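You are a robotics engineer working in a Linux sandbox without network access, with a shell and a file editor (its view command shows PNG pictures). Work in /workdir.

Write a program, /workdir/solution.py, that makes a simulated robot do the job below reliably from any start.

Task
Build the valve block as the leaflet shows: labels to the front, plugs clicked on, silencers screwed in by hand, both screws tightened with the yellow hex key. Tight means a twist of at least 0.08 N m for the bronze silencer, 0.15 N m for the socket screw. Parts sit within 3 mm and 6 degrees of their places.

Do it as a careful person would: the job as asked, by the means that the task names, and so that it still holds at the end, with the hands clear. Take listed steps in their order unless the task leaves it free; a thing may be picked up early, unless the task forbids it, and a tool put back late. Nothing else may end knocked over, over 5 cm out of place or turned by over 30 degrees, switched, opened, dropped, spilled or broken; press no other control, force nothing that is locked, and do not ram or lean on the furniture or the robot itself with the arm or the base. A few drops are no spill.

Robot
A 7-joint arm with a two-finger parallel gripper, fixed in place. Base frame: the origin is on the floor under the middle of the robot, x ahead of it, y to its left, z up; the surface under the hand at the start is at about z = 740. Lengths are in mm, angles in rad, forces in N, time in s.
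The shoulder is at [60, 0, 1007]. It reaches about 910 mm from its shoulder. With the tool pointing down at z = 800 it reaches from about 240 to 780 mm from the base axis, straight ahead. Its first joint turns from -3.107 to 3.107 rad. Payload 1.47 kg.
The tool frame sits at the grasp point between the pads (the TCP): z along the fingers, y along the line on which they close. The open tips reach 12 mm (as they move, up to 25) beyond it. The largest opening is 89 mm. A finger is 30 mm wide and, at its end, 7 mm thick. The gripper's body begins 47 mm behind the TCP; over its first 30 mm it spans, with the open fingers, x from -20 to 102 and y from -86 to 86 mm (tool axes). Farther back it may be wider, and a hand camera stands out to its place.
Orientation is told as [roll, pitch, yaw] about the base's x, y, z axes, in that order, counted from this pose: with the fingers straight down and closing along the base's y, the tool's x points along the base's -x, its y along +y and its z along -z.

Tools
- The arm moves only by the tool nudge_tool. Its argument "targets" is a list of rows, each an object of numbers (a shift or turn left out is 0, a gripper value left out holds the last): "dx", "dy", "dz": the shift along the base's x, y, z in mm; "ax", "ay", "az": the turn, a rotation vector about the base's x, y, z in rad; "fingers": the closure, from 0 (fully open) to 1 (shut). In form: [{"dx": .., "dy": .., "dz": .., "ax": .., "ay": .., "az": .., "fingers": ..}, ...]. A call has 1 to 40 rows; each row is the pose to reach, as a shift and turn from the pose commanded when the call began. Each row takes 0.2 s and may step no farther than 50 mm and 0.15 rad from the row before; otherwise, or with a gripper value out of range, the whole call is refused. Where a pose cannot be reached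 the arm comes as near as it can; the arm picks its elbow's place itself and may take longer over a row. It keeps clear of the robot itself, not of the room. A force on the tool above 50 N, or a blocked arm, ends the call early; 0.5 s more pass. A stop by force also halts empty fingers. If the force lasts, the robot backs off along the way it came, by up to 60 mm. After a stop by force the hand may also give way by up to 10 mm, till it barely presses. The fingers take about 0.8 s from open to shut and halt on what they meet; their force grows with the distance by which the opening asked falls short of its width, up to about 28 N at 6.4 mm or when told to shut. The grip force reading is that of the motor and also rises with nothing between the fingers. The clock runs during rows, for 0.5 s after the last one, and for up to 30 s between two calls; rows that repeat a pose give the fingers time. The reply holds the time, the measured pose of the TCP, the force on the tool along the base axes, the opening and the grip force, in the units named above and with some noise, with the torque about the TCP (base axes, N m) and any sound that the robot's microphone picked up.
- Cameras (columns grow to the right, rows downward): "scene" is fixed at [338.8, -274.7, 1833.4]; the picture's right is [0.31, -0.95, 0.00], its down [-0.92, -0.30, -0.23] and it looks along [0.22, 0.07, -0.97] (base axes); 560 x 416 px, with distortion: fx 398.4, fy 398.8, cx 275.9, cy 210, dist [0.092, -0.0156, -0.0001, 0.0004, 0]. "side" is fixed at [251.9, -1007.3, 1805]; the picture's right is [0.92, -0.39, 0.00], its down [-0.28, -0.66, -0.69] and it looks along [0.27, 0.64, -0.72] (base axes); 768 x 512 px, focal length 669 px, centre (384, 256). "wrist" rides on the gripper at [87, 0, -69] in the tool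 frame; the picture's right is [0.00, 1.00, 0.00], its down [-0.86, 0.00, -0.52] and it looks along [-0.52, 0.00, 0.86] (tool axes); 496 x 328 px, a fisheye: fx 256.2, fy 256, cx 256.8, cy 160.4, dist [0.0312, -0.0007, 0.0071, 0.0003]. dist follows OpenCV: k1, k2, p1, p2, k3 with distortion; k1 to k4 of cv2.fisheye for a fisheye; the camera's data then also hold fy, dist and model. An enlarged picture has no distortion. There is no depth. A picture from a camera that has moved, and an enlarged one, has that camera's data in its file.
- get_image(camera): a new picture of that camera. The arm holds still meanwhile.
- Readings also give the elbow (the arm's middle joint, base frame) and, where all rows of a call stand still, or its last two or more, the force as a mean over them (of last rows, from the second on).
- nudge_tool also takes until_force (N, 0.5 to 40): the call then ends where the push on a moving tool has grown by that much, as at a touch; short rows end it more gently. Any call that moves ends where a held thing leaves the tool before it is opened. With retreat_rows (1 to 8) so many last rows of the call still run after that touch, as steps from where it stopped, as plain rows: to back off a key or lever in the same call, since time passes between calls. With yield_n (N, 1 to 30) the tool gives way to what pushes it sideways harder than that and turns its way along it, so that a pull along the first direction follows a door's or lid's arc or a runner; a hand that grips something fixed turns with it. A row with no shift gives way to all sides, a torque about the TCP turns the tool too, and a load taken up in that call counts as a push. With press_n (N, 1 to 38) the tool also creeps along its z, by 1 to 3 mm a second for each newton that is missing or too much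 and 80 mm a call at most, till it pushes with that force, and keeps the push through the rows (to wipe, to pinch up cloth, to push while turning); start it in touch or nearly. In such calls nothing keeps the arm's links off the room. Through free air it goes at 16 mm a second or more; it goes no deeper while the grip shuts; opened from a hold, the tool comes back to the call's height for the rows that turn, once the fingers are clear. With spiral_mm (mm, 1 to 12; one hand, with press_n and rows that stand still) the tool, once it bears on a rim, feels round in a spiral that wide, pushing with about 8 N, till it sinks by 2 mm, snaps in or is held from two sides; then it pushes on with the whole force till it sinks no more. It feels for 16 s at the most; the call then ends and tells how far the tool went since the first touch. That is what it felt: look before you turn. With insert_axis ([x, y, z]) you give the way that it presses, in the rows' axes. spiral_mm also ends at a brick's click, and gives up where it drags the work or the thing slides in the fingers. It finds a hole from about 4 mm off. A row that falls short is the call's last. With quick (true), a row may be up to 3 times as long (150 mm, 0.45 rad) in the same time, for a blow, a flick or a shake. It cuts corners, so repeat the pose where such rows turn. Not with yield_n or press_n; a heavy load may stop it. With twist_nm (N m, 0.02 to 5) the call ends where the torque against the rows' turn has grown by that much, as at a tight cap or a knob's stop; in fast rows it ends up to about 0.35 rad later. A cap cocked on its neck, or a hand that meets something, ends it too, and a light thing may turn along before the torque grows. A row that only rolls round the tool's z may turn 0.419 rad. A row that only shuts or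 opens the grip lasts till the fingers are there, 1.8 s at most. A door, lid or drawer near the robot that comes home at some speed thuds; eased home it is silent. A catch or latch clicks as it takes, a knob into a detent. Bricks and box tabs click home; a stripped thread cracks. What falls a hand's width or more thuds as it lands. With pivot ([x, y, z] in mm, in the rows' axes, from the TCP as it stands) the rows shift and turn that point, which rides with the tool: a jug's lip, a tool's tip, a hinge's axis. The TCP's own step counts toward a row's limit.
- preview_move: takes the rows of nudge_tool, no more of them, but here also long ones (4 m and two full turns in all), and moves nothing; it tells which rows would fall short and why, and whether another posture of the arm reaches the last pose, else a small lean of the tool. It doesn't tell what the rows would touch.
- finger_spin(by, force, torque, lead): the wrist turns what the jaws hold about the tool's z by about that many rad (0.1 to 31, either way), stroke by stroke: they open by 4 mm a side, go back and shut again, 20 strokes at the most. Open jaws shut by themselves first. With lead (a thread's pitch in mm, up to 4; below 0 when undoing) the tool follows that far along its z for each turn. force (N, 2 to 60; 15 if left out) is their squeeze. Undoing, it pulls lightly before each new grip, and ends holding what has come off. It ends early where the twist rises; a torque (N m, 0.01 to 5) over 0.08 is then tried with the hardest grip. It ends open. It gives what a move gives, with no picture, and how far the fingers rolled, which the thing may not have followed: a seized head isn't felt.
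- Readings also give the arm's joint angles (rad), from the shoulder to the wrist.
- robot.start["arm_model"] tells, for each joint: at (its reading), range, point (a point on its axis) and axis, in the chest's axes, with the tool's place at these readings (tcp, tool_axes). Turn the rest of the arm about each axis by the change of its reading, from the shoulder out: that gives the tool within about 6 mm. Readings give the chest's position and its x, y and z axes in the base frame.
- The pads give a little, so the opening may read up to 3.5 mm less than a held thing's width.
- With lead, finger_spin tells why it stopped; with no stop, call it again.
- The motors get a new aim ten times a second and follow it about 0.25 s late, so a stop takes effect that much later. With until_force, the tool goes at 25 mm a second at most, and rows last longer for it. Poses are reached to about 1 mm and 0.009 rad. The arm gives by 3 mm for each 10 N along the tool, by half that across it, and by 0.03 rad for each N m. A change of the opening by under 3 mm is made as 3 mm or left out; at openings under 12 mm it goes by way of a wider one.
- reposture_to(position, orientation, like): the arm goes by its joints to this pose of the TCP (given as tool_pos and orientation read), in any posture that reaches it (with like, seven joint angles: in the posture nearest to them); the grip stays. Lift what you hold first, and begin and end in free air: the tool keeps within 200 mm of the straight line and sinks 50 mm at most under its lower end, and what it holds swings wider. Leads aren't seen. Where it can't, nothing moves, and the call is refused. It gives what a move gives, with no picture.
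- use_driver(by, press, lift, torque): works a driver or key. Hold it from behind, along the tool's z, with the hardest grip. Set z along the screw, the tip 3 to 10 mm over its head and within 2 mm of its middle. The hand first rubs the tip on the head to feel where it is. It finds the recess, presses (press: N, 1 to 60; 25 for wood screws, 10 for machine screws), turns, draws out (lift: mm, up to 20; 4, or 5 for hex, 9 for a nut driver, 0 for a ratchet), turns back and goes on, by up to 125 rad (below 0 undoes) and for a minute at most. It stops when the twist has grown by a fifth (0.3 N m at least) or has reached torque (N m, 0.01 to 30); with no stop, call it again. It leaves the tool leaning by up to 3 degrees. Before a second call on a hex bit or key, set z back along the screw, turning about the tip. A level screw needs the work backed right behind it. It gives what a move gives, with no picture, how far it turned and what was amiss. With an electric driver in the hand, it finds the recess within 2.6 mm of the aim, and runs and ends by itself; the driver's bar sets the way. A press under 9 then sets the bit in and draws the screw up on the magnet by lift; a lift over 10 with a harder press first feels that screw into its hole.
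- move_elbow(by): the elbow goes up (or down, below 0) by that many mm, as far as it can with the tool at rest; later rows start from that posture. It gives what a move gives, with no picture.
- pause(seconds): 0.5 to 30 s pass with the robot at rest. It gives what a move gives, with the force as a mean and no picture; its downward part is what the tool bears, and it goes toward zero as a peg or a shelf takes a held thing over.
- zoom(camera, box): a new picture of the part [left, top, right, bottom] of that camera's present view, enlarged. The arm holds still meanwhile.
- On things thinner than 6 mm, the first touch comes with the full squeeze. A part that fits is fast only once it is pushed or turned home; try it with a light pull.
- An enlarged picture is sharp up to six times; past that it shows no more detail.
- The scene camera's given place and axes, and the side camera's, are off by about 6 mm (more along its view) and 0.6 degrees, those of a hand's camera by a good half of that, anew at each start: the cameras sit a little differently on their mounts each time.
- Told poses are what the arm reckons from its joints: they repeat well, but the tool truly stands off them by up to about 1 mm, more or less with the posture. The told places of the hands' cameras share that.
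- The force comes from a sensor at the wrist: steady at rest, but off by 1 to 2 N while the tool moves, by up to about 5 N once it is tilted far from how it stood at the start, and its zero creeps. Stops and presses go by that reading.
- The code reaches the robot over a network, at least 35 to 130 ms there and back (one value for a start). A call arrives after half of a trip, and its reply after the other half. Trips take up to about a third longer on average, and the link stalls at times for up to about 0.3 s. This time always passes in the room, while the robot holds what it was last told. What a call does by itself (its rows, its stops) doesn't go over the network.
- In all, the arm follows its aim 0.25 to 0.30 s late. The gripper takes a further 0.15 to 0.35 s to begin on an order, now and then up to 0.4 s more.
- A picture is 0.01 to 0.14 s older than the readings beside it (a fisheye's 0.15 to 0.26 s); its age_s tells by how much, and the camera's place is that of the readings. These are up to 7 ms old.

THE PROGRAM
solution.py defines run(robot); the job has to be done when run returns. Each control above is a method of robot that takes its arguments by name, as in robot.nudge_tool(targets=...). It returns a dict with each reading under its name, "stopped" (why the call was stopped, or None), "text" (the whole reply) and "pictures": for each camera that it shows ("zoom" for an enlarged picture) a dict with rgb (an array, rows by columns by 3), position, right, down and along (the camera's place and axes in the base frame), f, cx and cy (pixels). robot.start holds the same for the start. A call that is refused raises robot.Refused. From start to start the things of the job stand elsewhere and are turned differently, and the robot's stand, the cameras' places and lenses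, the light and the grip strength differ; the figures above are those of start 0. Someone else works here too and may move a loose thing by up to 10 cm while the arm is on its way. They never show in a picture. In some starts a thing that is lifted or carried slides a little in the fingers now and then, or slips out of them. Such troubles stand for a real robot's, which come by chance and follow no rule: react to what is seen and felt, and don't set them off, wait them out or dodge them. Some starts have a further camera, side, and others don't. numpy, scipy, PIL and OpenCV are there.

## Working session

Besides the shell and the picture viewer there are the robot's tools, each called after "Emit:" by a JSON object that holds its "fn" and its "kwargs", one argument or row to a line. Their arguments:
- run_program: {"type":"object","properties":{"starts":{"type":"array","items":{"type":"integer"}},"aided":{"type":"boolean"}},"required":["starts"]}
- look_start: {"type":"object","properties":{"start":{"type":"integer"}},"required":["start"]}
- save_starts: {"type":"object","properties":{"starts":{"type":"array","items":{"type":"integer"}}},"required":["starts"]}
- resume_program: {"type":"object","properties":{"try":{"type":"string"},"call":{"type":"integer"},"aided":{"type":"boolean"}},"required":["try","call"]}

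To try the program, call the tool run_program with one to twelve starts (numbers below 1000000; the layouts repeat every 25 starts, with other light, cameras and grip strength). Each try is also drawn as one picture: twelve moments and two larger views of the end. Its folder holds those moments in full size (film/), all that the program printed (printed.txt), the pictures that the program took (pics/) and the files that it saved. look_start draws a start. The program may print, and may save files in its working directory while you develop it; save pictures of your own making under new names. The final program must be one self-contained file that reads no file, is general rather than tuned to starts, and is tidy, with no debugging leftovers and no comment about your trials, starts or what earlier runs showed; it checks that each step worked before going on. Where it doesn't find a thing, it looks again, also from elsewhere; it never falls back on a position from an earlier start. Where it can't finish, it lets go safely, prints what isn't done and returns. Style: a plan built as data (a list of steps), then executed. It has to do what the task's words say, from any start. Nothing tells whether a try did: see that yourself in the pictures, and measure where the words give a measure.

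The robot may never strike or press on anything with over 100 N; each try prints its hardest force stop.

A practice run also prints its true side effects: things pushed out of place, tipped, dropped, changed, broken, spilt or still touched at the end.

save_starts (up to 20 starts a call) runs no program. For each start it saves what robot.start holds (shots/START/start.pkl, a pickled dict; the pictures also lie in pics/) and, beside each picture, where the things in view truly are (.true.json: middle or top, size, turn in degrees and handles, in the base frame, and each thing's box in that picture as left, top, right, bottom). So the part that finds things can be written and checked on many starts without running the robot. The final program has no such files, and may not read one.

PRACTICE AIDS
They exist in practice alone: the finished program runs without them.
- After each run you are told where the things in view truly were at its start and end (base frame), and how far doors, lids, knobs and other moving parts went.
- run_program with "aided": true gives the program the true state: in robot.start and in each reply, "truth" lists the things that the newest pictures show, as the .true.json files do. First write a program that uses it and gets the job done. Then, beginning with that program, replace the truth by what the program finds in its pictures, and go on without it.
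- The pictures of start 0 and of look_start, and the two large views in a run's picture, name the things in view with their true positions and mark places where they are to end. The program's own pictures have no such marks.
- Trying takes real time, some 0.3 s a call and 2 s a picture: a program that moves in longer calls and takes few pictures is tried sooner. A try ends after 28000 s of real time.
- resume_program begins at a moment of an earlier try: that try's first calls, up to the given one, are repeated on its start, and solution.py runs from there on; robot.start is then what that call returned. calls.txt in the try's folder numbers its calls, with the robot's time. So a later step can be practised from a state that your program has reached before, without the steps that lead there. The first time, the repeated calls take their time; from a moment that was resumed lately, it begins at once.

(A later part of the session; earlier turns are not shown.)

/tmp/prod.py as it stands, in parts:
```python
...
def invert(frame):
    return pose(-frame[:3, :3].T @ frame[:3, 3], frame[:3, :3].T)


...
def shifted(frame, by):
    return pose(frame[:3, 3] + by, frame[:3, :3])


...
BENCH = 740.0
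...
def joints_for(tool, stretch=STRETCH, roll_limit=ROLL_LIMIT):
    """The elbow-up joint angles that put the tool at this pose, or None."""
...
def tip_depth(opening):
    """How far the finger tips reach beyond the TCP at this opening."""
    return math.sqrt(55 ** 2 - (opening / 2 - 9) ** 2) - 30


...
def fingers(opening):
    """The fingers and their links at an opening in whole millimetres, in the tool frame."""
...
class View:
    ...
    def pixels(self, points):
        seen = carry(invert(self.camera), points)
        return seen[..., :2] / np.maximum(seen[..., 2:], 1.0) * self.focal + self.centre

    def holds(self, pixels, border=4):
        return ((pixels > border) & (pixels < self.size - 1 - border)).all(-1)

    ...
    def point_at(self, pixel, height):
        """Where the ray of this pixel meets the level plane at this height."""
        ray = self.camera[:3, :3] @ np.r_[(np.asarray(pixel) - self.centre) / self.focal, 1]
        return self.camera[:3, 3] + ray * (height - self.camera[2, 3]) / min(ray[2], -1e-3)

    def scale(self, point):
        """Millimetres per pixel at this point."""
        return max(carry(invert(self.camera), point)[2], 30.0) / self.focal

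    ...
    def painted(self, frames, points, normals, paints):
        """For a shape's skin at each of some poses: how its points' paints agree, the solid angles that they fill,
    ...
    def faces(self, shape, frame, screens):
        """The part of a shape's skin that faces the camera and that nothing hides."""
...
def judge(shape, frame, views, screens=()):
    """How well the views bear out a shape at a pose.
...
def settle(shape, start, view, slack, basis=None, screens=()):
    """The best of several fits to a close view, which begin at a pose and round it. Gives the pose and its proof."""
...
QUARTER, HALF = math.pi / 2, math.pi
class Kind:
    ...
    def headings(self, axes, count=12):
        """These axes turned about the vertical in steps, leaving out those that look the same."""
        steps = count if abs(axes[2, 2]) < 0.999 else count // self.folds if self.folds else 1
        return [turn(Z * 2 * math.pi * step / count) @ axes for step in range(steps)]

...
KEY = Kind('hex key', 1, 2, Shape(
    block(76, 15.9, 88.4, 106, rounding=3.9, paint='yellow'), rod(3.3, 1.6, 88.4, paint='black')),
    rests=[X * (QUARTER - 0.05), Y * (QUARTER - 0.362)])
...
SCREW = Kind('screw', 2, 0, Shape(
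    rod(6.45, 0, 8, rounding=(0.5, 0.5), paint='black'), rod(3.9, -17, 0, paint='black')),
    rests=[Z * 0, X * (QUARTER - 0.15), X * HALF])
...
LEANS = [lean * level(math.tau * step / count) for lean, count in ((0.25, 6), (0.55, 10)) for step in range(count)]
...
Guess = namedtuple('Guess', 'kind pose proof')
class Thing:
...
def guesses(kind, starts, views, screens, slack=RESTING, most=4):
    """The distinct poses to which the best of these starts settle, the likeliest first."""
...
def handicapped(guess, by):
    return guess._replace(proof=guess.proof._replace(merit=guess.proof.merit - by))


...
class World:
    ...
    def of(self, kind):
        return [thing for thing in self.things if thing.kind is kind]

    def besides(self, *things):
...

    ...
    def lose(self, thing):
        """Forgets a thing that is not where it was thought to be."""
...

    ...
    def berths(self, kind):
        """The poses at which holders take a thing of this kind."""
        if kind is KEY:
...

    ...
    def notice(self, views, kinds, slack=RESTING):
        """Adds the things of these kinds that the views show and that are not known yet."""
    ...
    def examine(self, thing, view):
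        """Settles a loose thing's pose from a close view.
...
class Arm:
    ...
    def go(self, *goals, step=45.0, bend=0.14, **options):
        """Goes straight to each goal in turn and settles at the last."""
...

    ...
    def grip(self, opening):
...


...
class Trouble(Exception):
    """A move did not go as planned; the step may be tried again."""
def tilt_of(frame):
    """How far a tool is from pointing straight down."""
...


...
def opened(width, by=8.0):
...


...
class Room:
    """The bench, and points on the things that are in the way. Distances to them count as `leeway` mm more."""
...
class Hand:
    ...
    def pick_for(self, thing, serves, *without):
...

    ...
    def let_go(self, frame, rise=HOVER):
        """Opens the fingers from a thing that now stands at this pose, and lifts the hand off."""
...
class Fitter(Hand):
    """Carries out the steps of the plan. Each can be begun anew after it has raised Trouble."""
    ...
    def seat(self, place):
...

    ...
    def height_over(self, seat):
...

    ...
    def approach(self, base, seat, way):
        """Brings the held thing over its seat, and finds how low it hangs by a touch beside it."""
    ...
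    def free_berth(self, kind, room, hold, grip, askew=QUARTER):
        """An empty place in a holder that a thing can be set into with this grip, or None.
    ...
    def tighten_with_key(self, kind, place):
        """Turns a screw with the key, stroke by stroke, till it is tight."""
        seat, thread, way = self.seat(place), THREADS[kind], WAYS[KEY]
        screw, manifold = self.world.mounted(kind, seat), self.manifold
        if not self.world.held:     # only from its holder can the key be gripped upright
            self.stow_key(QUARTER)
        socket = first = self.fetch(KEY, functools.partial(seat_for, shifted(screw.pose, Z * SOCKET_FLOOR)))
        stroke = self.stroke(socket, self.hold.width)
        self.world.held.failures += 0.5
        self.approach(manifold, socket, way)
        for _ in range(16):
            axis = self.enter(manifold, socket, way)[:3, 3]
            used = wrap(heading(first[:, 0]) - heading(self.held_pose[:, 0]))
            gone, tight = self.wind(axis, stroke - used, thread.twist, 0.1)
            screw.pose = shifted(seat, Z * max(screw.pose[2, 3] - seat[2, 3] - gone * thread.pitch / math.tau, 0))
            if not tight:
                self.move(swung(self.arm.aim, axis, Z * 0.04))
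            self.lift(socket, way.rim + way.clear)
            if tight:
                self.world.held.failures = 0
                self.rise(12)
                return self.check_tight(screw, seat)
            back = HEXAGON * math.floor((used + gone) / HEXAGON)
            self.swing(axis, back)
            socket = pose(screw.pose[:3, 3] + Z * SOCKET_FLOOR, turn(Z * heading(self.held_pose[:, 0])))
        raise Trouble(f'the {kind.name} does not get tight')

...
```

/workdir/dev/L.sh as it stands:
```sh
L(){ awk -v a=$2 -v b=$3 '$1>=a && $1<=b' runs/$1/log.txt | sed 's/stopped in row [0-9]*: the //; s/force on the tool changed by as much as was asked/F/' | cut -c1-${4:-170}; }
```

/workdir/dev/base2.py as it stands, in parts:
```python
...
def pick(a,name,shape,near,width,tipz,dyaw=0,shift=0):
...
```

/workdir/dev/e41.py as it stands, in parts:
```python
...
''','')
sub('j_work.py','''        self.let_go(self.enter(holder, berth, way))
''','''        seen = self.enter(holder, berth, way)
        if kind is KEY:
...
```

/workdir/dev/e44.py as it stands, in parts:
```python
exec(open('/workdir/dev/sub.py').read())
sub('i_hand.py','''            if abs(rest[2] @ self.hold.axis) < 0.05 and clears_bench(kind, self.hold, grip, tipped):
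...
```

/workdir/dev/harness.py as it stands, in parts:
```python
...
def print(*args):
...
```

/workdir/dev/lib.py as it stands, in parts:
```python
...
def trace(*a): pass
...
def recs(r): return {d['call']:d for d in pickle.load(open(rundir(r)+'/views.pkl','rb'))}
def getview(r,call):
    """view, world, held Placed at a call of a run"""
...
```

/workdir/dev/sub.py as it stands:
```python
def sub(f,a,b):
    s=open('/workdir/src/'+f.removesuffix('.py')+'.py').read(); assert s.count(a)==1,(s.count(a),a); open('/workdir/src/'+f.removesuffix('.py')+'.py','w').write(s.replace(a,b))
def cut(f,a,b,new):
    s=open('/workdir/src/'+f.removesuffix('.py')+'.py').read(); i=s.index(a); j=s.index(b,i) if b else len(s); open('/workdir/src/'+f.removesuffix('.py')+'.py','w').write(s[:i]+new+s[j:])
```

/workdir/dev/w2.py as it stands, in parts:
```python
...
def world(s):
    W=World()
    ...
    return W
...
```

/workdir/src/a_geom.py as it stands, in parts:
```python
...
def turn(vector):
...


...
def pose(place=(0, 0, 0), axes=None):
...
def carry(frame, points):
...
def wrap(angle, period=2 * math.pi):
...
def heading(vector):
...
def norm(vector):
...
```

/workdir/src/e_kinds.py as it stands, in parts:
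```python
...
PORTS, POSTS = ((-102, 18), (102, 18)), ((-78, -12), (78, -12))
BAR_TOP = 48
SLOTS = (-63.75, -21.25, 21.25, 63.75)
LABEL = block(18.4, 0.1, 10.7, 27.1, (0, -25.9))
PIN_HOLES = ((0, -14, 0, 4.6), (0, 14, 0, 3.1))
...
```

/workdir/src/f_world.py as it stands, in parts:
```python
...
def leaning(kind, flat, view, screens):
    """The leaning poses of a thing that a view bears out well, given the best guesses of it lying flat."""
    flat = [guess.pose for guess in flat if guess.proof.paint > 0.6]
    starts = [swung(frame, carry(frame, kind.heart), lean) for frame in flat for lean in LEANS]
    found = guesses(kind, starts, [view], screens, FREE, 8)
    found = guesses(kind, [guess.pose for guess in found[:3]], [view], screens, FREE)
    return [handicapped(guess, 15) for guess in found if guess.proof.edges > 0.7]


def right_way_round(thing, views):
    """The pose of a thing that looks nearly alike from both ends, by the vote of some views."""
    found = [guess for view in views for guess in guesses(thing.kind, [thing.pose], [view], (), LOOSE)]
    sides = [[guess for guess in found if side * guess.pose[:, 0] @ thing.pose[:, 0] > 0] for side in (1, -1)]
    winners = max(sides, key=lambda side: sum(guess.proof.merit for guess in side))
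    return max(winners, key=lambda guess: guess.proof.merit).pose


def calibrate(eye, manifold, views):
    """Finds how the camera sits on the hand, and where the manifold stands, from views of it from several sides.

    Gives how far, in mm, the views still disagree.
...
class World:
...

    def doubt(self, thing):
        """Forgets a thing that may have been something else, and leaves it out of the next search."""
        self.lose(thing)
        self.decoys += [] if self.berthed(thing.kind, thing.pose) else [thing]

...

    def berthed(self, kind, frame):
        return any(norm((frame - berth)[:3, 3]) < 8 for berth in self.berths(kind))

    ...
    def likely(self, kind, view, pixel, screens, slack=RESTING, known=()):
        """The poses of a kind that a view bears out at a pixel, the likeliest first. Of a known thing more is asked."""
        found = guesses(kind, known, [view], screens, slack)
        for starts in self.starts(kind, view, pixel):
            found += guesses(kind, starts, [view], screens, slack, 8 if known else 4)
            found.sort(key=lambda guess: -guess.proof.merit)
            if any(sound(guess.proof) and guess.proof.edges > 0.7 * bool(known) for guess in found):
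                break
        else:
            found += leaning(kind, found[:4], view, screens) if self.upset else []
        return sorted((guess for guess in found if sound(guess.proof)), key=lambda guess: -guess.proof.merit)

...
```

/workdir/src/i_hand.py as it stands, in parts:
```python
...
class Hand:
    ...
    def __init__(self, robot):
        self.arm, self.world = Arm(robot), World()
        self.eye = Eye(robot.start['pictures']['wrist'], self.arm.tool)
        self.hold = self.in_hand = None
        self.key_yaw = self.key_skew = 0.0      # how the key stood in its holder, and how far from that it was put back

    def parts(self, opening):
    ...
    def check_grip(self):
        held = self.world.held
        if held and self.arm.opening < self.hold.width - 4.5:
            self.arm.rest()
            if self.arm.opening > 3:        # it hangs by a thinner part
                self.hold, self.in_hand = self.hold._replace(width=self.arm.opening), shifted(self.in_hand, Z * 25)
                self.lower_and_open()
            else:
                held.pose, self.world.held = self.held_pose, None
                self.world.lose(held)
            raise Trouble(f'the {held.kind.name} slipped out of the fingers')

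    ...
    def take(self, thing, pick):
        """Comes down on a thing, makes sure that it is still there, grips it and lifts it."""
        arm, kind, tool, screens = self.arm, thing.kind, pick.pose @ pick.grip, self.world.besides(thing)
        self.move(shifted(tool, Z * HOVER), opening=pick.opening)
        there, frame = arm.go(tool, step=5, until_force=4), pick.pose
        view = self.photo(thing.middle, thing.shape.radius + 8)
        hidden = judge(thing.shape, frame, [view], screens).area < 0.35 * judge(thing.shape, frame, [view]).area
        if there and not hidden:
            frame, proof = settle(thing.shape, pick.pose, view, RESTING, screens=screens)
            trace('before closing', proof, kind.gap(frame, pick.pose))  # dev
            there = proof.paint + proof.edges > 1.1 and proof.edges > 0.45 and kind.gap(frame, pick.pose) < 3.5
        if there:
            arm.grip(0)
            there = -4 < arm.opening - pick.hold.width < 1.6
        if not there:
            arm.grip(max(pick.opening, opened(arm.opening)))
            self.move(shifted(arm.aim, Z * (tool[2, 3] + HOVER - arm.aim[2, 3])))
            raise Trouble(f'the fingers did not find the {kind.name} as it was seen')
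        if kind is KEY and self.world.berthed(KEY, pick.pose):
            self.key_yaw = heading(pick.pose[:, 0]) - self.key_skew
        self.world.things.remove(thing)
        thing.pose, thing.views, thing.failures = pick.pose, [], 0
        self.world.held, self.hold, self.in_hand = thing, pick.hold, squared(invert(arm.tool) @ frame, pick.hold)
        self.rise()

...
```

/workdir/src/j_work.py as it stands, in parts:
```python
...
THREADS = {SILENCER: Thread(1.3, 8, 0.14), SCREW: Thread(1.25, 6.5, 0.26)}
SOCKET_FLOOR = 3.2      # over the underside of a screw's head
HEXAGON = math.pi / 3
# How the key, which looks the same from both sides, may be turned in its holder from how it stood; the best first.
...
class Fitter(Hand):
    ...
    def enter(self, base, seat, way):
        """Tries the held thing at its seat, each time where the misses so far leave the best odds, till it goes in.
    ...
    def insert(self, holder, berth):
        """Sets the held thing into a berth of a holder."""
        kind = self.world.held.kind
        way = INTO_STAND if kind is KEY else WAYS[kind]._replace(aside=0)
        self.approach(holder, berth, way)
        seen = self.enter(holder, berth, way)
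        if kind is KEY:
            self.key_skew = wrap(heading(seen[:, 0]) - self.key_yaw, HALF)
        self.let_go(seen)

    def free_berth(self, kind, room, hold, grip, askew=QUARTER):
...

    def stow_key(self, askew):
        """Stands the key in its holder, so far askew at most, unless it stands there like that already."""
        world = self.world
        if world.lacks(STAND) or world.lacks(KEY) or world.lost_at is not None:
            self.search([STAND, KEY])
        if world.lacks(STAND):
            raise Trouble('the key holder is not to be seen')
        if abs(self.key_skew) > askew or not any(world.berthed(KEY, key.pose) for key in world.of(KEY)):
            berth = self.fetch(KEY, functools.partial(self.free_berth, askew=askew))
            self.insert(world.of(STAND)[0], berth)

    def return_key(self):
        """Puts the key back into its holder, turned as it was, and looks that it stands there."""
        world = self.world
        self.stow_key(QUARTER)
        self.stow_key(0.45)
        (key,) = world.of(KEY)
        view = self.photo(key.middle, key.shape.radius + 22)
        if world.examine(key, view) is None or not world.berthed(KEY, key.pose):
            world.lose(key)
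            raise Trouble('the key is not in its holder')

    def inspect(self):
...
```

```bash
cd /workdir; . dev/L.sh; L 040_start320 605 760 200 | grep -v " base \| over " | awk '$3!="wind" || NR%5==0' | head -70;  for s in 029_start128 033_start122 037_start201 037_start224 039_start203; do echo $s; grep -B7 "key has slid" runs/$s/log.txt | grep -v " base \| over " | cut -c1-150 | head -24; done
```

```text
 609 1196.7 wind 2.987 0.122 [-0.3 -1.1 -2.1] None
 612 1202.0 >> heard: thud
 612 1202.0 >> held thing left the tool
 613 1203.1 !! tighten the left screw with the key: the hex key slipped out of the fingers
 618 1209.6 noticed hex key <[473.1 343.2 743.3] yaw 0.98 zz 0.05> P(a1215 s0.60 p0.96 e0.80 m240)
 621 1215.3 examined hex key <[472.1 341.4 743.5] yaw 0.97 zz 0.05> P(a3087 s1.00 p0.89 e0.79 m431) [(6, 0), (285, 192)]
 621 1215.3 pick hex key <[472.2 341.4 743.9] yaw 0.97 zz 0.04> 76 <[ 0.  15.9 92.3] yaw -1.57 zz -0.50> None
 624 1220.0 before closing P(a3084 s1.00 p0.92 e0.65 m354) 0.879
 631 1233.1 tip -0.315 57.464
 631 1233.1 held 0 [-3.6  -0.12  0.06][-0.002  0.037  0.   ] P(a2764 s0.91 p0.83 e0.46 m159) P(a2764 s0.91 p0.83 e0.46 m159)
 635 1239.0 rim -0.056 F
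 638 1241.0 tip -0.295 56.471
 638 1241.0 held 1 [-28.24  -0.13  -5.16][ 0.004  0.247 -0.003] P(a3048 s0.91 p0.73 e0.10 m-122) P(a2957 s0.95 p0.94 e0.99 m568)
 639 1252.3 !! tighten the left screw with the key: the hex key has slid in the fingers
 642 1254.4 tip -0.325 55.506
 642 1254.4 held 0 [-0.05  0.09  0.  ][-0.002  0.001  0.001] P(a2957 s0.95 p0.93 e0.99 m558) P(a2957 s0.95 p0.93 e0.99 m558)
 646 1260.5 rim -0.743 F
 649 1262.6 tip -0.320 52.049
 649 1262.6 held 0 [ 0.32  0.06 -0.  ][-0.002 -0.003  0.002] P(a2974 s0.94 p0.97 e0.74 m432) P(a2974 s0.94 p0.97 e0.74 m432)
 653 1274.9 tap [0. 0. 0.] [ 0.27 -0.53 -0.15] [ 0.7 -0.8  2.1]
 658 1282.1 examined hex key <[ 665.4 -359.3  747.9] yaw 1.72 zz 1.00> P(a2799 s1.00 p0.95 e0.85 m423) [(3, 0), (3, 0), (9, 0)]
 658 1282.1 pick hex key <[ 665.6 -359.2  747.9] yaw -1.42 zz 1.00> 76 <[  0.   -0.7 104.7] yaw 1.57 zz -1.00> None
 661 1286.8 before closing P(a3199 s1.00 p0.96 e0.92 m506) 0.376
 663 1290.5 >> held thing left the tool
 664 1291.6 !! tighten the left screw with the key: the hex key slipped out of the fingers
 667 1294.7 noticed hex key <[ 666.5 -363.7  748. ] yaw 1.77 zz 1.00> P(a881 s0.56 p0.91 e0.55 m86)
 670 1299.2 examined hex key <[ 664.2 -360.9  748.1] yaw -1.37 zz 1.00> P(a2789 s1.00 p0.94 e0.74 m358) [(2, 0), (2, 0), (8, 1)]
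 670 1299.2 pick hex key <[ 664.1 -360.7  748.1] yaw 1.77 zz 1.00> 76 <[  0.    0.7 104.7] yaw -1.57 zz -1.00> None
 673 1304.1 before closing P(a3201 s1.00 p0.93 e0.64 m348) 0.430
 678 1317.1 tip 0.065 124.495
 678 1317.1 held 0 [-0.67 -0.24  0.05][-0.001  0.007  0.001] P(a1232 s0.38 p0.94 e0.67 m195) P(a1232 s0.38 p0.94 e0.67 m195)
 682 1322.6 rim 4.320 F
 685 1324.7 tip -0.025 114.964
 685 1324.7 held 0 [-0.4  -0.19 -0.01][ 0.002  0.004 -0.   ] P(a1229 s0.38 p0.82 e0.78 m216) P(a1229 s0.38 p0.82 e0.78 m216)
 688 1329.2 tap [0. 0. 0.] [-0.05  0.24  2.61] [-0.9 -1.3  0.6]
 689 1331.0 pushed [-0.16  0.19  2.61] [-1.  -1.3  1. ]
 690 1332.7 seek -0.988 0.040 [-0.5 -1.3 -0.3] None
 691 1333.7 eased -0.788 -0.040 [-0.8 -0.7  0.3]
 695 1338.5 wind 0.384 0.190 [-2.2 -0.3  0.9] None
 703 1345.7 measured screw [ 0.74 -0.34 -0.02] [-0.25 -0.24  0.57][ 0.     0.    -0.001] P(a171 s1.00 p0.60 e0.96 m73)
 703 1345.7 ==== step 21 tighten the right screw with the key cpu 152
 706 1350.6 tip -0.005 122.487
 706 1350.6 held 0 [0.12 0.12 0.  ][ 0.    -0.001  0.001] P(a2618 s0.81 p0.92 e0.79 m383) P(a2618 s0.81 p0.92 e0.79 m383)
 710 1356.7 rim 0.810 F
 713 1358.8 tip -0.010 121.530
 713 1358.8 held 0 [0.29 0.01 0.  ][ 0.    -0.003  0.005] P(a2610 s0.81 p0.80 e0.66 m250) P(a2610 s0.81 p0.80 e0.66 m250)
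 716 1363.0 tap [0. 0. 0.] [-0.3  -0.6   2.67] [-1.1 -1.2  0.6]
 717 1365.1 pushed [-0.2  -0.6  -0.63] [-2.7 -2.2  5.3]
 719 1374.6 wind 2.243 0.071 [-1.2 -2.4  4.4] None
 724 1379.8 wind 2.643 0.089 [-2.6 -2.2  5.3] None
 729 1385.0 wind 3.043 0.120 [-2.6 -1.9  4.9] None
 734 1390.2 wind 3.443 0.143 [-4.4 -0.5  6.2] None
 742 1399.7 tip -0.015 120.381
 742 1399.7 held 0 [0.89 0.17 0.01][ 0.    -0.009 -0.004] P(a2606 s0.80 p0.81 e0.72 m275) P(a2606 s0.80 p0.81 e0.72 m275)
 745 1403.7 tap [0. 0. 0.] [-0.05  0.81  4.  ] [-0.5 -0.6  0.8]
 746 1405.6 pushed [-0.05  0.92  4.  ] [-0.5 -0.5  0.8]
 747 1407.2 seek 3.907 0.050 [-1.9 -0.9  5.3] None
 748 1408.3 eased 3.904 0.040 [-0.9 -0.9  5. ]
 749 1410.1 seek 4.006 0.050 [-0.9 -1.4  4.4] None
 750 1411.1 eased 4.008 0.040 [-1.3 -0.5  4.5]
 751 1413.0 seek 4.010 0.049 [ 0.  -0.8  4.3] None
 752 1414.0 eased 4.108 0.039 [ 0.4 -1.3  4.1]
 755 1416.1 tip -0.005 131.400
 755 1416.1 held 0 [-0.02  0.1   0.  ][-0.     0.    -0.003] P(a2050 s0.63 p0.77 e0.72 m222) P(a2050 s0.63 p0.77 e0.72 m222)
 758 1421.8 tap [ 0.  -0.3  0. ] [ 0.04 -0.44  2.59] [-0.5 -0.8  0.9]
 759 1423.8 pushed [ 0.05 -0.34 -0.81] [-2.  -0.3  7.4]
029_start128
 650 1132.2 wind 2.375 0.091 [-1.8 -2.3  0.3] None
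 651 1133.2 wind 2.455 0.080 [-1.6 -2.4  0.5] None
 652 1134.2 wind 2.535 0.080 [-1.6 -2.4  0.5] None
 653 1135.2 wind 2.560 0.059 [-1.1 -2.   0.4] None
 658 1141.4 tip 0.010 73.023
 658 1141.4 held 1 [ 2.53 -0.13 -5.43][ 0.004 -0.022  0.009] P(a2932 s0.89 p0.78 e0.72 m308) P(a2944 s0.91 p0.96 e0.96 m568)
 659 1144.0 !! tighten the right screw with the key: the hex key has slid in the fingers
--
 711 1205.7 noticed hex key <[ 460.3 -440.7  743.5] yaw -3.14 zz 0.05> P(a2310 s1.00 p0.91 e0.99 m521)
 714 1213.5 examined hex key <[ 459.9 -441.3  743.5] yaw 3.14 zz 0.05> P(a1228 s0.58 p0.96 e0.71 m222) []
 714 1213.5 pick hex key <[ 459.8 -440.4  743.7] yaw 3.14 zz 0.05> 7 <[ 0.  18.4 75.4] yaw 1.57 zz -0.94> None
 717 1218.3 before closing P(a1060 s0.48 p0.98 e0.92 m315) 0.633
 724 1227.8 tip 0.060 94.257
 724 1227.8 held 0 [-0.47 -0.2   0.24][ 0.001  0.067 -0.   ] P(a406 s0.20 p1.00 e0.88 m153) P(a406 s0.20 p1.00 e0.88 m153)
 725 1229.0 !! put the key back: the hex key has slid in the fingers
--
 756 1276.2 held 0 [-0.11 -0.08  0.42][-0.    -0.007  0.001] P(a2971 s0.91 p0.93 e0.82 m470) P(a2971 s0.91 p0.93 e0.82 m470)
 764 1290.5 examined hex key <[ 352.9 -348.1  743.5] yaw 2.36 zz 0.05> P(a2161 s1.00 p0.94 e0.94 m513) []
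 764 1290.5 pick hex key <[ 352.9 -348.1  743.4] yaw 2.36 zz 0.05> 76 <[ 0.  15.2 99.3] yaw 1.57 zz -0.87> None
 767 1294.9 before closing P(a2306 s1.00 p0.94 e0.91 m501) 0.228
 774 1303.7 tip 0.055 95.455
 774 1303.7 held 0 [-0.27 -0.06  0.51][ 0.001 -0.053  0.   ] P(a406 s0.18 p0.99 e0.99 m199) P(a406 s0.18 p0.99 e0.99 m199)
 775 1304.9 !! put the key back: the hex key has slid in the fingers
033_start122
 682 1252.9 tip 0.040 110.123
 682 1252.9 held 0 [-0.38 -0.11  0.01][-0.002  0.004 -0.005] P(a872 s0.70 p0.66 e0.30 m-49) P(a872 s0.70 p0.66 e0.30 m-49)
 685 1257.4 rim 9.517 stopped in row 6: the force on the tool changed by as much as was asked
 688 1259.4 tip -0.095 106.229
 688 1259.4 held 0 [0.46 0.12 0.04][-0.005 -0.005  0.003] P(a1377 s0.93 p0.87 e0.66 m189) P(a1377 s0.93 p0.87 e0.66 m189)
 689 1261.1 !! tighten the right screw with the key: the hex key has slid in the fingers
037_start201
1103 1771.5 tip 0.035 137.008
1103 1771.5 held 0 [-0.38  0.18  0.02][-0.001  0.004 -0.003] P(a2284 s0.71 p0.94 e0.63 m268) P(a2284 s0.71 p0.94 e0.63 m268)
1106 1775.7 tap [0. 0. 0.] [-0.42 -0.38  3.98] [ 0.3 -0.4  0.8]
1112 1782.5 tip 0.140 149.778
1112 1782.5 held 0 [-0.86 -0.2   0.13][-0.003  0.009 -0.002] P(a1455 s0.48 p0.94 e0.66 m210) P(a1455 s0.48 p0.94 e0.66 m210)
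1113 1784.0 !! tighten the right screw with the key: the hex key has slid in the fingers
037_start224
 564 1082.1 tip 0.010 117.098
 564 1082.1 held 0 [-1.42 -0.09  0.02][-0.     0.015 -0.003] P(a1883 s0.58 p0.94 e0.61 m226) P(a1883 s0.58 p0.94 e0.61 m226)
 567 1085.9 tap [0. 0. 0.] [-0.49  0.32  5.33] [-0.6 -0.2  0.3]
 574 1093.9 tip -0.095 118.382
 574 1093.9 held 0 [-0.31 -0.02 -0.03][0.002 0.003 0.005] P(a2333 s0.73 p0.96 e0.61 m267) P(a2333 s0.73 p0.96 e0.61 m267)
 575 1095.9 !! tighten the left screw with the key: the hex key has slid in the fingers
039_start203
 606 1149.3 tip 0.000 107.173
 606 1149.3 held 0 [-0.24  0.08  0.  ][-0.002  0.002 -0.002] P(a2893 s0.92 p0.85 e0.75 m363) P(a2893 s0.92 p0.85 e0.75 m363)
 609 1153.6 tap [0. 0. 0.] [-0.32 -0.08  4.39] [ 0.  -2.  -0.3]
 615 1162.8 tip -0.130 58.764
 615 1162.8 held 0 [ 0.11 -0.62  0.02][ 0.005 -0.001  0.001] P(a2762 s0.93 p0.82 e0.16 m-17) P(a2762 s0.93 p0.82 e0.16 m-17)
 616 1165.7 !! tighten the right screw with the key: the hex key has slid in the fingers
--
 645 1218.4 held 0 [ 0.78  0.38 -0.01][ 0.006 -0.008  0.003] P(a2728 s0.88 p0.70 e0.19 m-70) P(a2728 s0.88 p0.70 e0.19 m-70)
 648 1223.4 tap [0. 0. 0.] [ 0.05  0.77 -2.7 ] [-0.3 -1.6 -0.2]
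 649 1230.6 wind 3.185 -0.027 [-0.5 -0.7 -0.6] None
 654 1236.8 tip -0.100 69.990
 654 1236.8 held 0 [ 0.33  0.92 -0.12][-0.01  -0.004  0.003] P(a2581 s0.87 p0.75 e0.22 m-23) P(a2581 s0.87 p0.75 e0.22 m-23)
 655 1238.1 !! tighten the right screw with the key: the hex key has slid in the fingers
--
 659 1242.6 tip -0.350 39.108
 659 1242.6 held 0 [-4.82  1.19  0.07][ 0.002  0.05  -0.002] P(a2607 s0.85 p0.73 e0.20 m-56) P(a2607 s0.85 p0.73 e0.20 m-56)
 662 1246.2 rim 14.260 stopped in row 4: the force on the tool changed by as much as was asked
 668 1252.8 tip 0.270 85.236
 668 1252.8 held 0 [-3.81  1.57  1.04][-0.002  0.04   0.003] P(a2905 s0.88 p0.62 e0.19 m-124) P(a2905 s0.88 p0.62 e0.19 m-124)
 669 1254.0 !! tighten the right screw with the key: the hex key has slid in the fingers
```

```bash
cd /workdir; for f in runs/03[7-9]*/log.txt runs/040*/log.txt; do awk -v f=$f '/==== step/ {st=$5} st>=20 && $3=="rim" {r=r" s"st":"$4} st>=20 && $3=="wind" {w=$5; ww=1} st>=20 && $3=="held" && ww {ww=0; split($0,a,"[][]"); split(a[2],b," "); if ($4=="1" || b[3]>0.5 || b[3]<-0.5) r=r" [after "w" dz "b[3]"]"; else r=r" ("w")"} END {print substr(f,6,12), r}' $f; done
```

```text
037_start201  s20:4.334 (-0.000) (0.288) s21:0.694 (0.082) s21:7.541 [after 0.262 dz -1.42] s22:-0.414
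037_start212  s20:-0.266 (0.013) (0.100) (0.301) s21:1.104 (0.071) (0.267) s22:-1.054
037_start213  s20:-0.348 (0.019) (0.020) (0.288) s21:1.195 (0.050) (0.221) (0.309) s22:-0.949
037_start214  s20:-0.593 (-0.024) (0.277) s21:1.105 (0.029) (0.182) (0.599) s22:1.344
037_start215 
037_start216  s20:-0.063 (-0.019) (0.091) (0.260) s21:0.820 (0.140) (0.263) s22:-0.962
037_start223  s20:-0.561 (-0.037) (0.275) s21:1.109 (-0.033) (0.270) s22:-0.535
037_start224  s20:2.081 (0.038) s20:6.551 (0.281) s21:0.741 (0.083) (0.263) s22:-0.511
038_start215 
039_start202  s20:-0.028 (0.010) (0.318) s21:0.913 (0.067) (0.271) s22:0.401
039_start203  s20:-0.612 (-0.064) (-0.048) (0.321) s21:4.791 (0.068) s21:-7.536 (-0.032) (-0.114) (-0.027) s21:14.260 s21:-0.081 [after 0.304 dz 0.9] s22:0.536
039_start204  s20:-0.032 (0.000) (0.295) s21:0.605 (0.069) (0.422) s22:-0.951
039_start206  s20:-0.150 (0.290) s21:0.700 (0.173) (0.322) s22:-0.573
039_start207  s20:4.940 (0.020) (0.284) s21:0.791 (0.070) (0.319) s22:-0.694
039_start208  s20:-0.025 (0.011) (0.264) s21:0.799 (0.097) (0.260) s22:-0.702
039_start209  s20:-0.236 (0.001) (0.281) s21:1.119 (0.041) (-0.010) [after 0.079 dz 3.81] s21:-0.074 (0.120) (-0.053) s21:0.042 (0.261)
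039_start210 
039_start211  s20:-0.241 (-0.007) (0.309) s21:1.497 (0.070) (0.188) (0.274) s22:-0.494
039_start217  s20:-0.269 (0.361) s21:0.289 (0.264) s22:-0.006
039_start218  s20:-0.114 (0.009) (0.040) (0.261) s21:0.799 (0.091) (0.290) s22:-0.706
039_start225  s20:-0.239 (0.022) (0.091) (0.326) s21:1.100 (0.047) (0.175) (0.261) s22:-0.040
040_start203  s20:-0.291 (-0.092) (0.106) (0.280) s21:0.852 (-0.044) (0.264) s22:-0.112
040_start209  s20:-0.018 (-0.008) (0.201) (0.271) s21:0.625 (0.059) (0.285) s22:-0.748
040_start210  s20:-0.064 (0.064) (0.270) s21:0.705 (0.124) (0.265) s22:3.328
040_start217  s20:0.009 (0.013) (0.261) s21:0.833 (0.055) (0.284) s22:-0.440
040_start305  s20:-0.220 (0.101) (0.280) s21:0.744 (0.141) (0.261) s22:-0.325
040_start309  s20:-0.420 (0.008) (0.263) s21:6.328 (0.090) (0.282) s22:-1.098
040_start310  s20:-0.232 (0.312) s21:0.605 (0.070) (0.270) s22:-1.206
040_start317  s20:0.007 (0.032) (0.276) s21:4.870 (0.085) (0.294) s22:5.153
040_start319  s20:-0.392 (0.093) (0.264) s21:0.994 (0.154) (0.277) s22:-0.648
040_start320  s20:13.434 (0.122) s20:-0.056 s20:-0.743 s20:4.320 (0.321) s21:0.810 (0.153) (0.272) s22:-0.724
040_start321  s20:-0.204 (0.274) s21:0.501 (0.060) (0.266) s22:-0.412
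040_start322  s20:-0.538 (0.136) (0.070) [after 0.119 dz 4.73]
```

```bash
cd /workdir; mkdir -p dev/bak/src040; cp src/*.py dev/bak/src040/; cat > /tmp/e2.py <<'EOF'
exec(open('dev/sub.py').read())
sub('j_work', "SOCKET_FLOOR = 3.2      # over the underside of a screw's head\n", "")
sub('e_kinds', "BAR_TOP = 48\n", "BAR_TOP = 48\nSOCKET_FLOOR = 3.2      # over the underside of a screw's head\n")
sub('f_world', """    return [handicapped(guess, 15) for guess in found if guess.proof.edges > 0.7]
""", """    return [handicapped(guess, 15) for guess in found
            if guess.proof.edges > 0.7 and carry(guess.pose, kind.shape.hull)[:, 2].min() > BENCH - 12]


def perched(socket, view, screens):
    \"\"\"The best guess of the key standing in a screw's socket, in which it leans a little.\"\"\"
    def score(frame):
        return view.painted([frame], *view.faces(KEY.shape, frame, screens))[2][0]

    starts = [pose(socket, turn(lean / 5.5) @ axes) for lean in [Z * 0, *LEANS] for axes in KEY.headings(np.eye(3), 24)]
    fits = (settle(KEY.shape, start, view, (0.5, 0.5, 0.5, 0.04, 0.04, 0.2), pose(socket), screens)
            for start in sorted(starts, key=score)[-6:])
    return Guess(KEY, *max(fits, key=lambda pair: pair[1].merit))
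""")
sub('f_world', """    def doubt(self, thing):""", """    def let_fall(self, thing):
        \"\"\"Forgets a thing that has left the fingers. The key may well stand on in a hole that it was over.\"\"\"
        self.lose(thing)
        for hole in self.sockets() + [berth[:3, 3] for berth in self.berths(KEY)]:
            if thing.kind is KEY and norm((thing.middle - hole)[:2]) < 20:
                self.things.append(Thing(KEY, pose(hole, turn(Z * heading(thing.pose[:, 0])))))

    def doubt(self, thing):""")
sub('f_world', """    def berthed(self, kind, frame):""", """    def sockets(self):
        return [screw.pose[:3, 3] + Z * SOCKET_FLOOR for screw in self.of(SCREW) if screw.fixed]

    def berthed(self, kind, frame):""")
sub('f_world', """        found = guesses(kind, known, [view], screens, slack)
""", """        found = guesses(kind, known, [view], screens, slack)
        found += [perched(socket, view, screens) for socket in self.sockets()
                  if kind is KEY and norm(view.point_at(pixel, socket[2] + KEY.heart[2]) - socket - KEY.heart) < 55]
""")
sub('i_hand', """                self.world.lose(held)
            raise Trouble(f'the {held.kind.name} slipped""", """                self.world.let_fall(held)
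            raise Trouble(f'the {held.kind.name} slipped""")
sub('i_hand', """        self.key_yaw = self.key_skew = 0.0      # how the key stood in its holder, and how far from that it was put back
""", """        self.key_yaw, self.key_used = 0.0, False        # how the key stood in its holder when it was first taken
""")
sub('i_hand', """        if kind is KEY and self.world.berthed(KEY, pick.pose):
            self.key_yaw = heading(pick.pose[:, 0]) - self.key_skew
""", """        if kind is KEY and self.world.berthed(KEY, pick.pose) and not self.key_used:
            self.key_yaw, self.key_used = heading(pick.pose[:, 0]), True
""")
sub('j_work', """        seen = self.enter(holder, berth, way)
        if kind is KEY:
            self.key_skew = wrap(heading(seen[:, 0]) - self.key_yaw, HALF)
        self.let_go(seen)
""", """        self.let_go(self.enter(holder, berth, way))
""")
sub('j_work', """    def stow_key(self, askew):""", """    def stowed(self, key, askew):
        return self.world.berthed(KEY, key.pose) and abs(wrap(heading(key.pose[:, 0]) - self.key_yaw, HALF)) <= askew

    def stow_key(self, askew):""")
sub('j_work', """        if abs(self.key_skew) > askew or not any(world.berthed(KEY, key.pose) for key in world.of(KEY)):""", """        if not any(self.stowed(key, askew) for key in world.of(KEY)):""")
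sub('j_work', """        if world.examine(key, view) is None or not world.berthed(KEY, key.pose):
            world.lose(key)
            raise Trouble('the key is not in its holder')
""", """        if world.examine(key, view) is None:
            world.let_fall(key)
            raise Trouble('the key is not to be seen in its holder')
        if not self.stowed(key, 0.49):
            raise Trouble('the key does not stand in its holder as it did')
""")
EOF
python3 /tmp/e2.py; grep -n "def wrap" -A4 src/a_geom.py; cat > dev/k21.py <<'EOF'
exec(open('/workdir/dev/lib.py').read())
r='040_start322'; ims=[]
for c in sorted(recs(r)):
    if c<555: continue
    v,W,held=getview(r,c); W.upset=True
    W.things=[t for t in W.things if t.kind is not KEY]
    s=max(W.sockets(),key=lambda p:p[1])
    px=v.pixels(s+KEY.heart)
    if not v.holds(px[None])[0] or v.scale(s)<0.3: continue
    t=time.time(); W.notice([v],[KEY]); t=time.time()-t
    k=W.of(KEY)
    print(c,'%.1fs'%t,[(np.round(x.pose[:3,3]-s,1),np.round(x.pose[:2,2],3),round(heading(x.pose[:,0])%HALF,2),np.round(judge(KEY.shape,x.pose,[v],W.besides(x)),2)) for x in k])
EOF
python3 dev/k21.py
```

```text
62:def wrap(angle, period=2 * math.pi):
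63-    return (angle + period / 2) % period - period / 2
64-
65-
66-def heading(vector):
559 0.7s [(array([ 0.1, -0.1, -0. ]), array([ 0.006, -0.089]), 1.23, array([2463.65,    1.  ,    0.93,    0.95,  511.24]))]
575 0.9s [(array([ 0.1, -0.1, -0. ]), array([ 0.088, -0.041]), 0.34, array([2457.61,    1.  ,    0.93,    0.9 ,  480.64]))]
590 0.9s [(array([ 0.3,  0.2, -0.1]), array([-0.034,  0.061]), 1.05, array([2457.9 ,    0.98,    0.96,    0.89,  479.47]))]
595 1.3s [(array([ 0.3, -0.2, -0.1]), array([-0.047,  0.08 ]), 1.03, array([1666.5 ,    1.  ,    1.  ,    0.94,  320.52]))]
604 1.5s [(array([0.5, 0.3, 0.2]), array([-0.04 ,  0.078]), 1.03, array([1593.01,    0.99,    0.96,    0.8 ,  319.36]))]
609 1.7s [(array([ 0.1, -0. , -0.2]), array([-0.042,  0.071]), 1.05, array([2387.17,    1.  ,    0.96,    0.81,  413.41]))]
633 0.8s [(array([ 0.2,  0.1, -0.1]), array([-0.036,  0.062]), 1.05, array([2456.61,    0.98,    0.96,    0.9 ,  495.09]))]
638 1.1s [(array([ 0.4, -0.2, -0. ]), array([-0.045,  0.079]), 1.03, array([1665.79,    1.  ,    1.  ,    0.95,  322.58]))]
647 1.5s [(array([0.5, 0.3, 0.3]), array([-0.039,  0.081]), 1.03, array([1595.42,    0.99,    0.96,    0.86,  349.33]))]
652 1.7s [(array([ 0.1, -0.1, -0.2]), array([-0.043,  0.071]), 1.05, array([2383.11,    1.  ,    0.96,    0.83,  425.54]))]
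676 0.8s [(array([ 0.2,  0. , -0.1]), array([-0.037,  0.064]), 1.05, array([2456.85,    0.98,    0.96,    0.92,  504.73]))]
693 1.4s [(array([ 0.3, -0.3,  0.2]), array([-0.103,  0.047]), 1.6, array([2261.45,    1.  ,    0.93,    0.89,  447.51]))]
698 3.1s [(array([ 0.1, -0.1, -0. ]), array([-0.113,  0.057]), 1.6, array([2072.91,    1.  ,    0.93,    0.91,  401.06]))]
707 0.8s [(array([0.3, 0.4, 0.3]), array([-0.103,  0.067]), 1.6, array([2230.45,    1.  ,    0.98,    0.92,  492.24]))]
712 1.7s [(array([-0.1, -0.1, -0.1]), array([-0.108,  0.046]), 1.6, array([2096.49,    1.  ,    0.97,    0.8 ,  362.15]))]
736 1.5s [(array([ 0.2, -0.4,  0.2]), array([-0.103,  0.048]), 1.61, array([2258.33,    1.  ,    0.93,    0.84,  414.75]))]
753 1.6s [(array([ 0.2, -0.5,  0.3]), array([-0.1  ,  0.045]), 1.6, array([2263.09,    1.  ,    0.93,    0.85,  419.19]))]
758 3.1s [(array([ 0.2, -0.1,  0. ]), array([-0.111,  0.058]), 1.6, array([2079.  ,    1.  ,    0.93,    0.89,  397.36]))]
767 0.9s [(array([0.2, 0.4, 0.2]), array([-0.104,  0.066]), 1.6, array([2229.69,    1.  ,    0.98,    0.93,  495.02]))]
772 1.8s [(array([ 0.1, -0.1, -0. ]), array([-0.108,  0.045]), 1.61, array([2095.42,    1.  ,    0.97,    0.87,  400.66]))]
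796 1.2s [(array([ 0.2, -0.4,  0.2]), array([-0.102,  0.048]), 1.6, array([2258.73,    1.  ,    0.92,    0.92,  461.77]))]
801 3.0s [(array([ 0.2, -0.1, -0. ]), array([-0.112,  0.057]), 1.6, array([2072.68,    1.  ,    0.94,    0.9 ,  398.37]))]
810 0.9s [(array([0.2, 0.4, 0.2]), array([-0.105,  0.066]), 1.6, array([2231.18,    1.  ,    0.96,    0.93,  489.48]))]
815 1.7s [(array([-0.1, -0. , -0.1]), array([-0.106,  0.04 ]), 1.6, array([2103.76,    1.  ,    0.97,    0.83,  377.91]))]
839 1.5s [(array([ 0.3, -0.4,  0.3]), array([-0.105,  0.046]), 1.61, array([2258.58,    1.  ,    0.94,    0.87,  435.92]))]
844 3.2s [(array([ 0.2, -0.2, -0. ]), array([-0.112,  0.058]), 1.61, array([2070.58,    1.  ,    0.93,    0.88,  386.01]))]
853 0.8s [(array([0.2, 0.4, 0.2]), array([-0.103,  0.063]), 1.6, array([2234.02,    1.  ,    0.96,    0.93,  488.87]))]
```

```bash
cd /workdir; . dev/L.sh; L 040_start310 355 425 200 | grep -v " over "; grep -h "==== step 23" runs/040*/log.txt; grep -h calibrated runs/040*/log.txt | cut -c1-40
```

```text
 355  717.0 tap [0. 0. 0.] [ 0.18 -0.    1.5 ] [-0.2 -0.4  1. ]
 356  721.6 >> heard: snap
 356  721.6 home 0.091 True
 358  723.9 ==== step 14 see that plug 3 has clicked on cpu 101
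 358  723.9 ==== step 15 lay the clamp bar on its posts cpu 101
 361  727.0 examined clamp bar <[ 429.7 -112.6  740.2] yaw 2.31 zz 1.00> P(a4298 s1.00 p1.00 e0.94 m898) [(0, 0)]
 361  727.0 pick clamp bar <[ 429.8 -112.6  740.4] yaw -0.83 zz 1.00> 26 <[44.   0.  27.9] yaw -0.00 zz -1.00> None
 364  731.8 before closing P(a4373 s1.00 p1.00 e0.97 m939) 0.350
 368  741.8 base manifold [-0.41 -0.06  0.  ] P(a5465 s0.55 p0.96 e0.86 m723)
 368  741.8 held 0 [ 0.18  0.14 -0.3 ][ 0.001 -0.004  0.002] P(a4371 s1.00 p0.99 e0.94 m901) P(a4371 s1.00 p0.99 e0.94 m901)
 371  747.8 rim -0.365 F
 373  748.8 base manifold [ 0.17 -0.01 -0.01] P(a6060 s0.63 p0.96 e0.91 m497)
 373  748.8 held 0 [-0.26 -0.   -0.04][ 0.     0.002 -0.   ] P(a4375 s1.00 p0.99 e0.90 m856) P(a4375 s1.00 p0.99 e0.90 m856)
 375  751.9 tap [0. 0. 0.] [0.52 0.39 4.07] [-0.1 -0.5 -1.4]
 376  754.0 pushed [0.4  0.44 1.66] [-1.4  0.   4.7]
 377  755.9 home 1.481 False
 380  758.2 measured clamp bar [-0.11  0.1   0.01] [-0.69  0.94  1.  ][-0.004  0.015 -0.007] P(a4307 s1.00 p1.00 e0.88 m830)
 383  761.8 measured clamp bar [0.02 0.4  0.01] [-1.09 -0.19  1.26][-0.021  0.024 -0.003] P(a4559 s1.00 p0.89 e0.84 m750)
 386  766.0 measured clamp bar [ 0.19 -0.56  0.01] [-0.39 -0.68  0.8 ][-0.03   0.02  -0.001] P(a4501 s1.00 p0.92 e0.87 m815)
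 386  766.0 !! lay the clamp bar on its posts: the clamp bar is not on its seat
 400  788.5 noticed clamp bar <[ 629.  -129.8  820.1] yaw -1.58 zz 1.00> P(a3121 s0.66 p1.00 e0.98 m697)
 402  792.6 examined clamp bar <[ 628.9 -128.4  810.2] yaw -1.57 zz 1.00> P(a4300 s1.00 p0.99 e0.75 m693) [(3, 0), (100, 30), (239, 13), (282, 13)]
 402  792.6 pick clamp bar <[ 628.9 -128.4  810.3] yaw -1.57 zz 1.00> 26 <[44.   0.  27.9] yaw -0.00 zz -1.00> None
 405  798.5 before closing P(a4390 s1.00 p0.99 e0.79 m746) 0.995
 409  803.0 base manifold [-0.03 -0.24 -0.01] P(a5461 s0.55 p0.96 e0.91 m657)
 409  803.0 held 0 [0.46 0.14 0.64][ 0.    -0.018  0.003] P(a4397 s1.00 p0.98 e0.87 m819) P(a4397 s1.00 p0.98 e0.87 m819)
 413  809.9 rim -1.070 F
 415  810.9 base manifold [ 0.43 -0.07 -0.01] P(a6142 s0.66 p0.96 e0.90 m507)
 415  810.9 held 0 [-0.76 -0.01 -0.05][ 0.001  0.001 -0.001] P(a4412 s1.00 p0.98 e0.86 m808) P(a4412 s1.00 p0.98 e0.86 m808)
 417  814.9 tap [0. 0. 0.] [-0.41  0.49  0.85] [0.1 0.  0. ]
 418  816.8 home 0.841 False
 421  819.1 measured clamp bar [-0.16  0.19  0.  ] [-0.4   0.87  0.03][-0.006 -0.001 -0.002] P(a4312 s1.00 p0.99 e0.98 m938)
 421  819.1 ==== step 16 start the left screw in its post cpu 112
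 424  824.0 examined screw <[ 522.4 -406.5  766.1] yaw 3.08 zz 1.00> P(a179 s1.00 p0.99 e0.99 m91) [(0, 0), (1, 0), (1, 0)]
 424  824.0 pick screw <[ 522.4 -406.5  766.1] yaw 2.72 zz 1.00> 13 <[ 0.  0. 27.] yaw 1.57 zz -1.00> None
 708 1301.0 ==== step 23 check the finished block cpu 119
 681 1228.3 ==== step 23 check the finished block cpu 90
 743 1379.0 ==== step 23 check the finished block cpu 135
 707 1295.4 ==== step 23 check the finished block cpu 108
 736 1349.0 ==== step 23 check the finished block cpu 120
 791 1459.8 ==== step 23 check the finished block cpu 158
 670 1293.1 ==== step 23 check the finished block cpu 129
 725 1279.8 ==== step 23 check the finished block cpu 113
 675 1280.3 ==== step 23 check the finished block cpu 103
 788 1467.0 ==== step 23 check the finished block cpu 154
 693 1306.6 ==== step 23 check the finished block cpu 106
  25   37.2 calibrated 0.564 <[ 640.8 -1
  37   54.4 calibrated 0.141 <[ 640.5 -1
  26   33.7 calibrated 0.235 <[640.  -29
  25   36.8 calibrated 0.302 <[ 639.8 -1
  25   35.1 calibrated 0.331 <[ 640.1 -1
  26   38.7 calibrated 0.241 <[ 640.5 -1
  26   33.3 calibrated 0.224 <[639.9 -30
  26   39.4 calibrated 0.180 <[ 640.2 -1
  26   33.6 calibrated 0.209 <[ 639.9 -1
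  26   37.3 calibrated 0.250 <[640.1 -79
  25   35.5 calibrated 0.212 <[640.2 -79
  26   38.0 calibrated 0.304 <[639.9 -30
  26   35.7 calibrated 0.175 <[690.1 -79
```

```bash
cd /workdir; cat > /tmp/e3.py <<'EOF'
exec(open('dev/sub.py').read())
sub('j_work', """        self.approach(manifold, socket, way)
        for _ in range(16):
""", """        self.approach(manifold, socket, way)
        if carry(self.in_hand, self.hold.heart)[2] > tip_depth(self.hold.width):
            self.world.held.failures += 0.5
            raise Trouble('the key hangs too low in the fingers to be turned')
        for _ in range(16):
""")
EOF
python3 /tmp/e3.py; cat > dev/x9.py <<'EOF'

# experiment: on some starts, leave the key standing in the socket once
_start = int(os.getcwd().rsplit('start', 1)[-1]) if 'start' in os.getcwd() else -1
_when = {347: 1, 323: 1, 312: 3}.get(_start)
_lift, _count = Fitter.lift, [0]
def _lifted(self, seat, height):
    if _when and self.world.held and self.world.held.kind is KEY and seat[2, 3] > 800 and self.height_over(seat) < 1.6:
        _count[0] += 1
        if _count[0] == _when:
            trace('EXPERIMENT: key left in the socket')
            self.arm.grip(opened(self.hold.width)); self.arm.go(shifted(self.arm.aim, Z * 45)); self.arm.grip(0)
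    _lift(self, seat, height)
Fitter.lift = _lifted
trace('start', _start, os.getcwd())
EOF
cat > dev/k22.py <<'EOF'
exec(open('/workdir/dev/lib.py').read())
r='040_start322'
for c in (559,575,590,693):
    v,W,held=getview(r,c); W.upset=True
    W.things=[t for t in W.things if t.kind is not KEY]
    W.notice([v],[KEY]); k=W.of(KEY)[0]
    f=Fitter.__new__(Fitter); f.world=W; f.key_yaw=2.24
    class A: pass
    f.arm=A(); f.arm.tool=v.tool; f.arm.joints=joints_for(v.tool)
    room=Room(W.besides(k))
    t=time.time(); p=f.pick_for(k,lambda hold,grip: f.free_berth(KEY,room,hold,grip) is not None)
    print(c,'%.1f'%(time.time()-t), p and (p.hold.width,np.round(p.grip[:3,3],1),round(tilt_of(p.pose@p.grip),2),p.goal), p and carry(invert(p.grip),p.hold.heart)[2]-tip_depth(p.hold.width))
EOF
python3 dev/k22.py; python3 dev/build.py prod out=/tmp/prod.py; python3 dev/build.py exp=dev/x9.py
```

```text
559 0.3 (76, array([  0. ,  -3.9, 103.7]), 0.49, None) -8.999999999999993
575 0.3 (76, array([  0. ,  -3.9, 103.7]), 0.46, None) -8.999999999999993
590 0.4 (76, array([  0. ,  -3.9, 103.7]), 0.58, None) -8.999999999999993
693 0.3 (16, array([  8. ,   0. , 110.8]), 0.48, None) -9.0
2180 lines
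unused: [] []
long lines: 0
2282 lines
```

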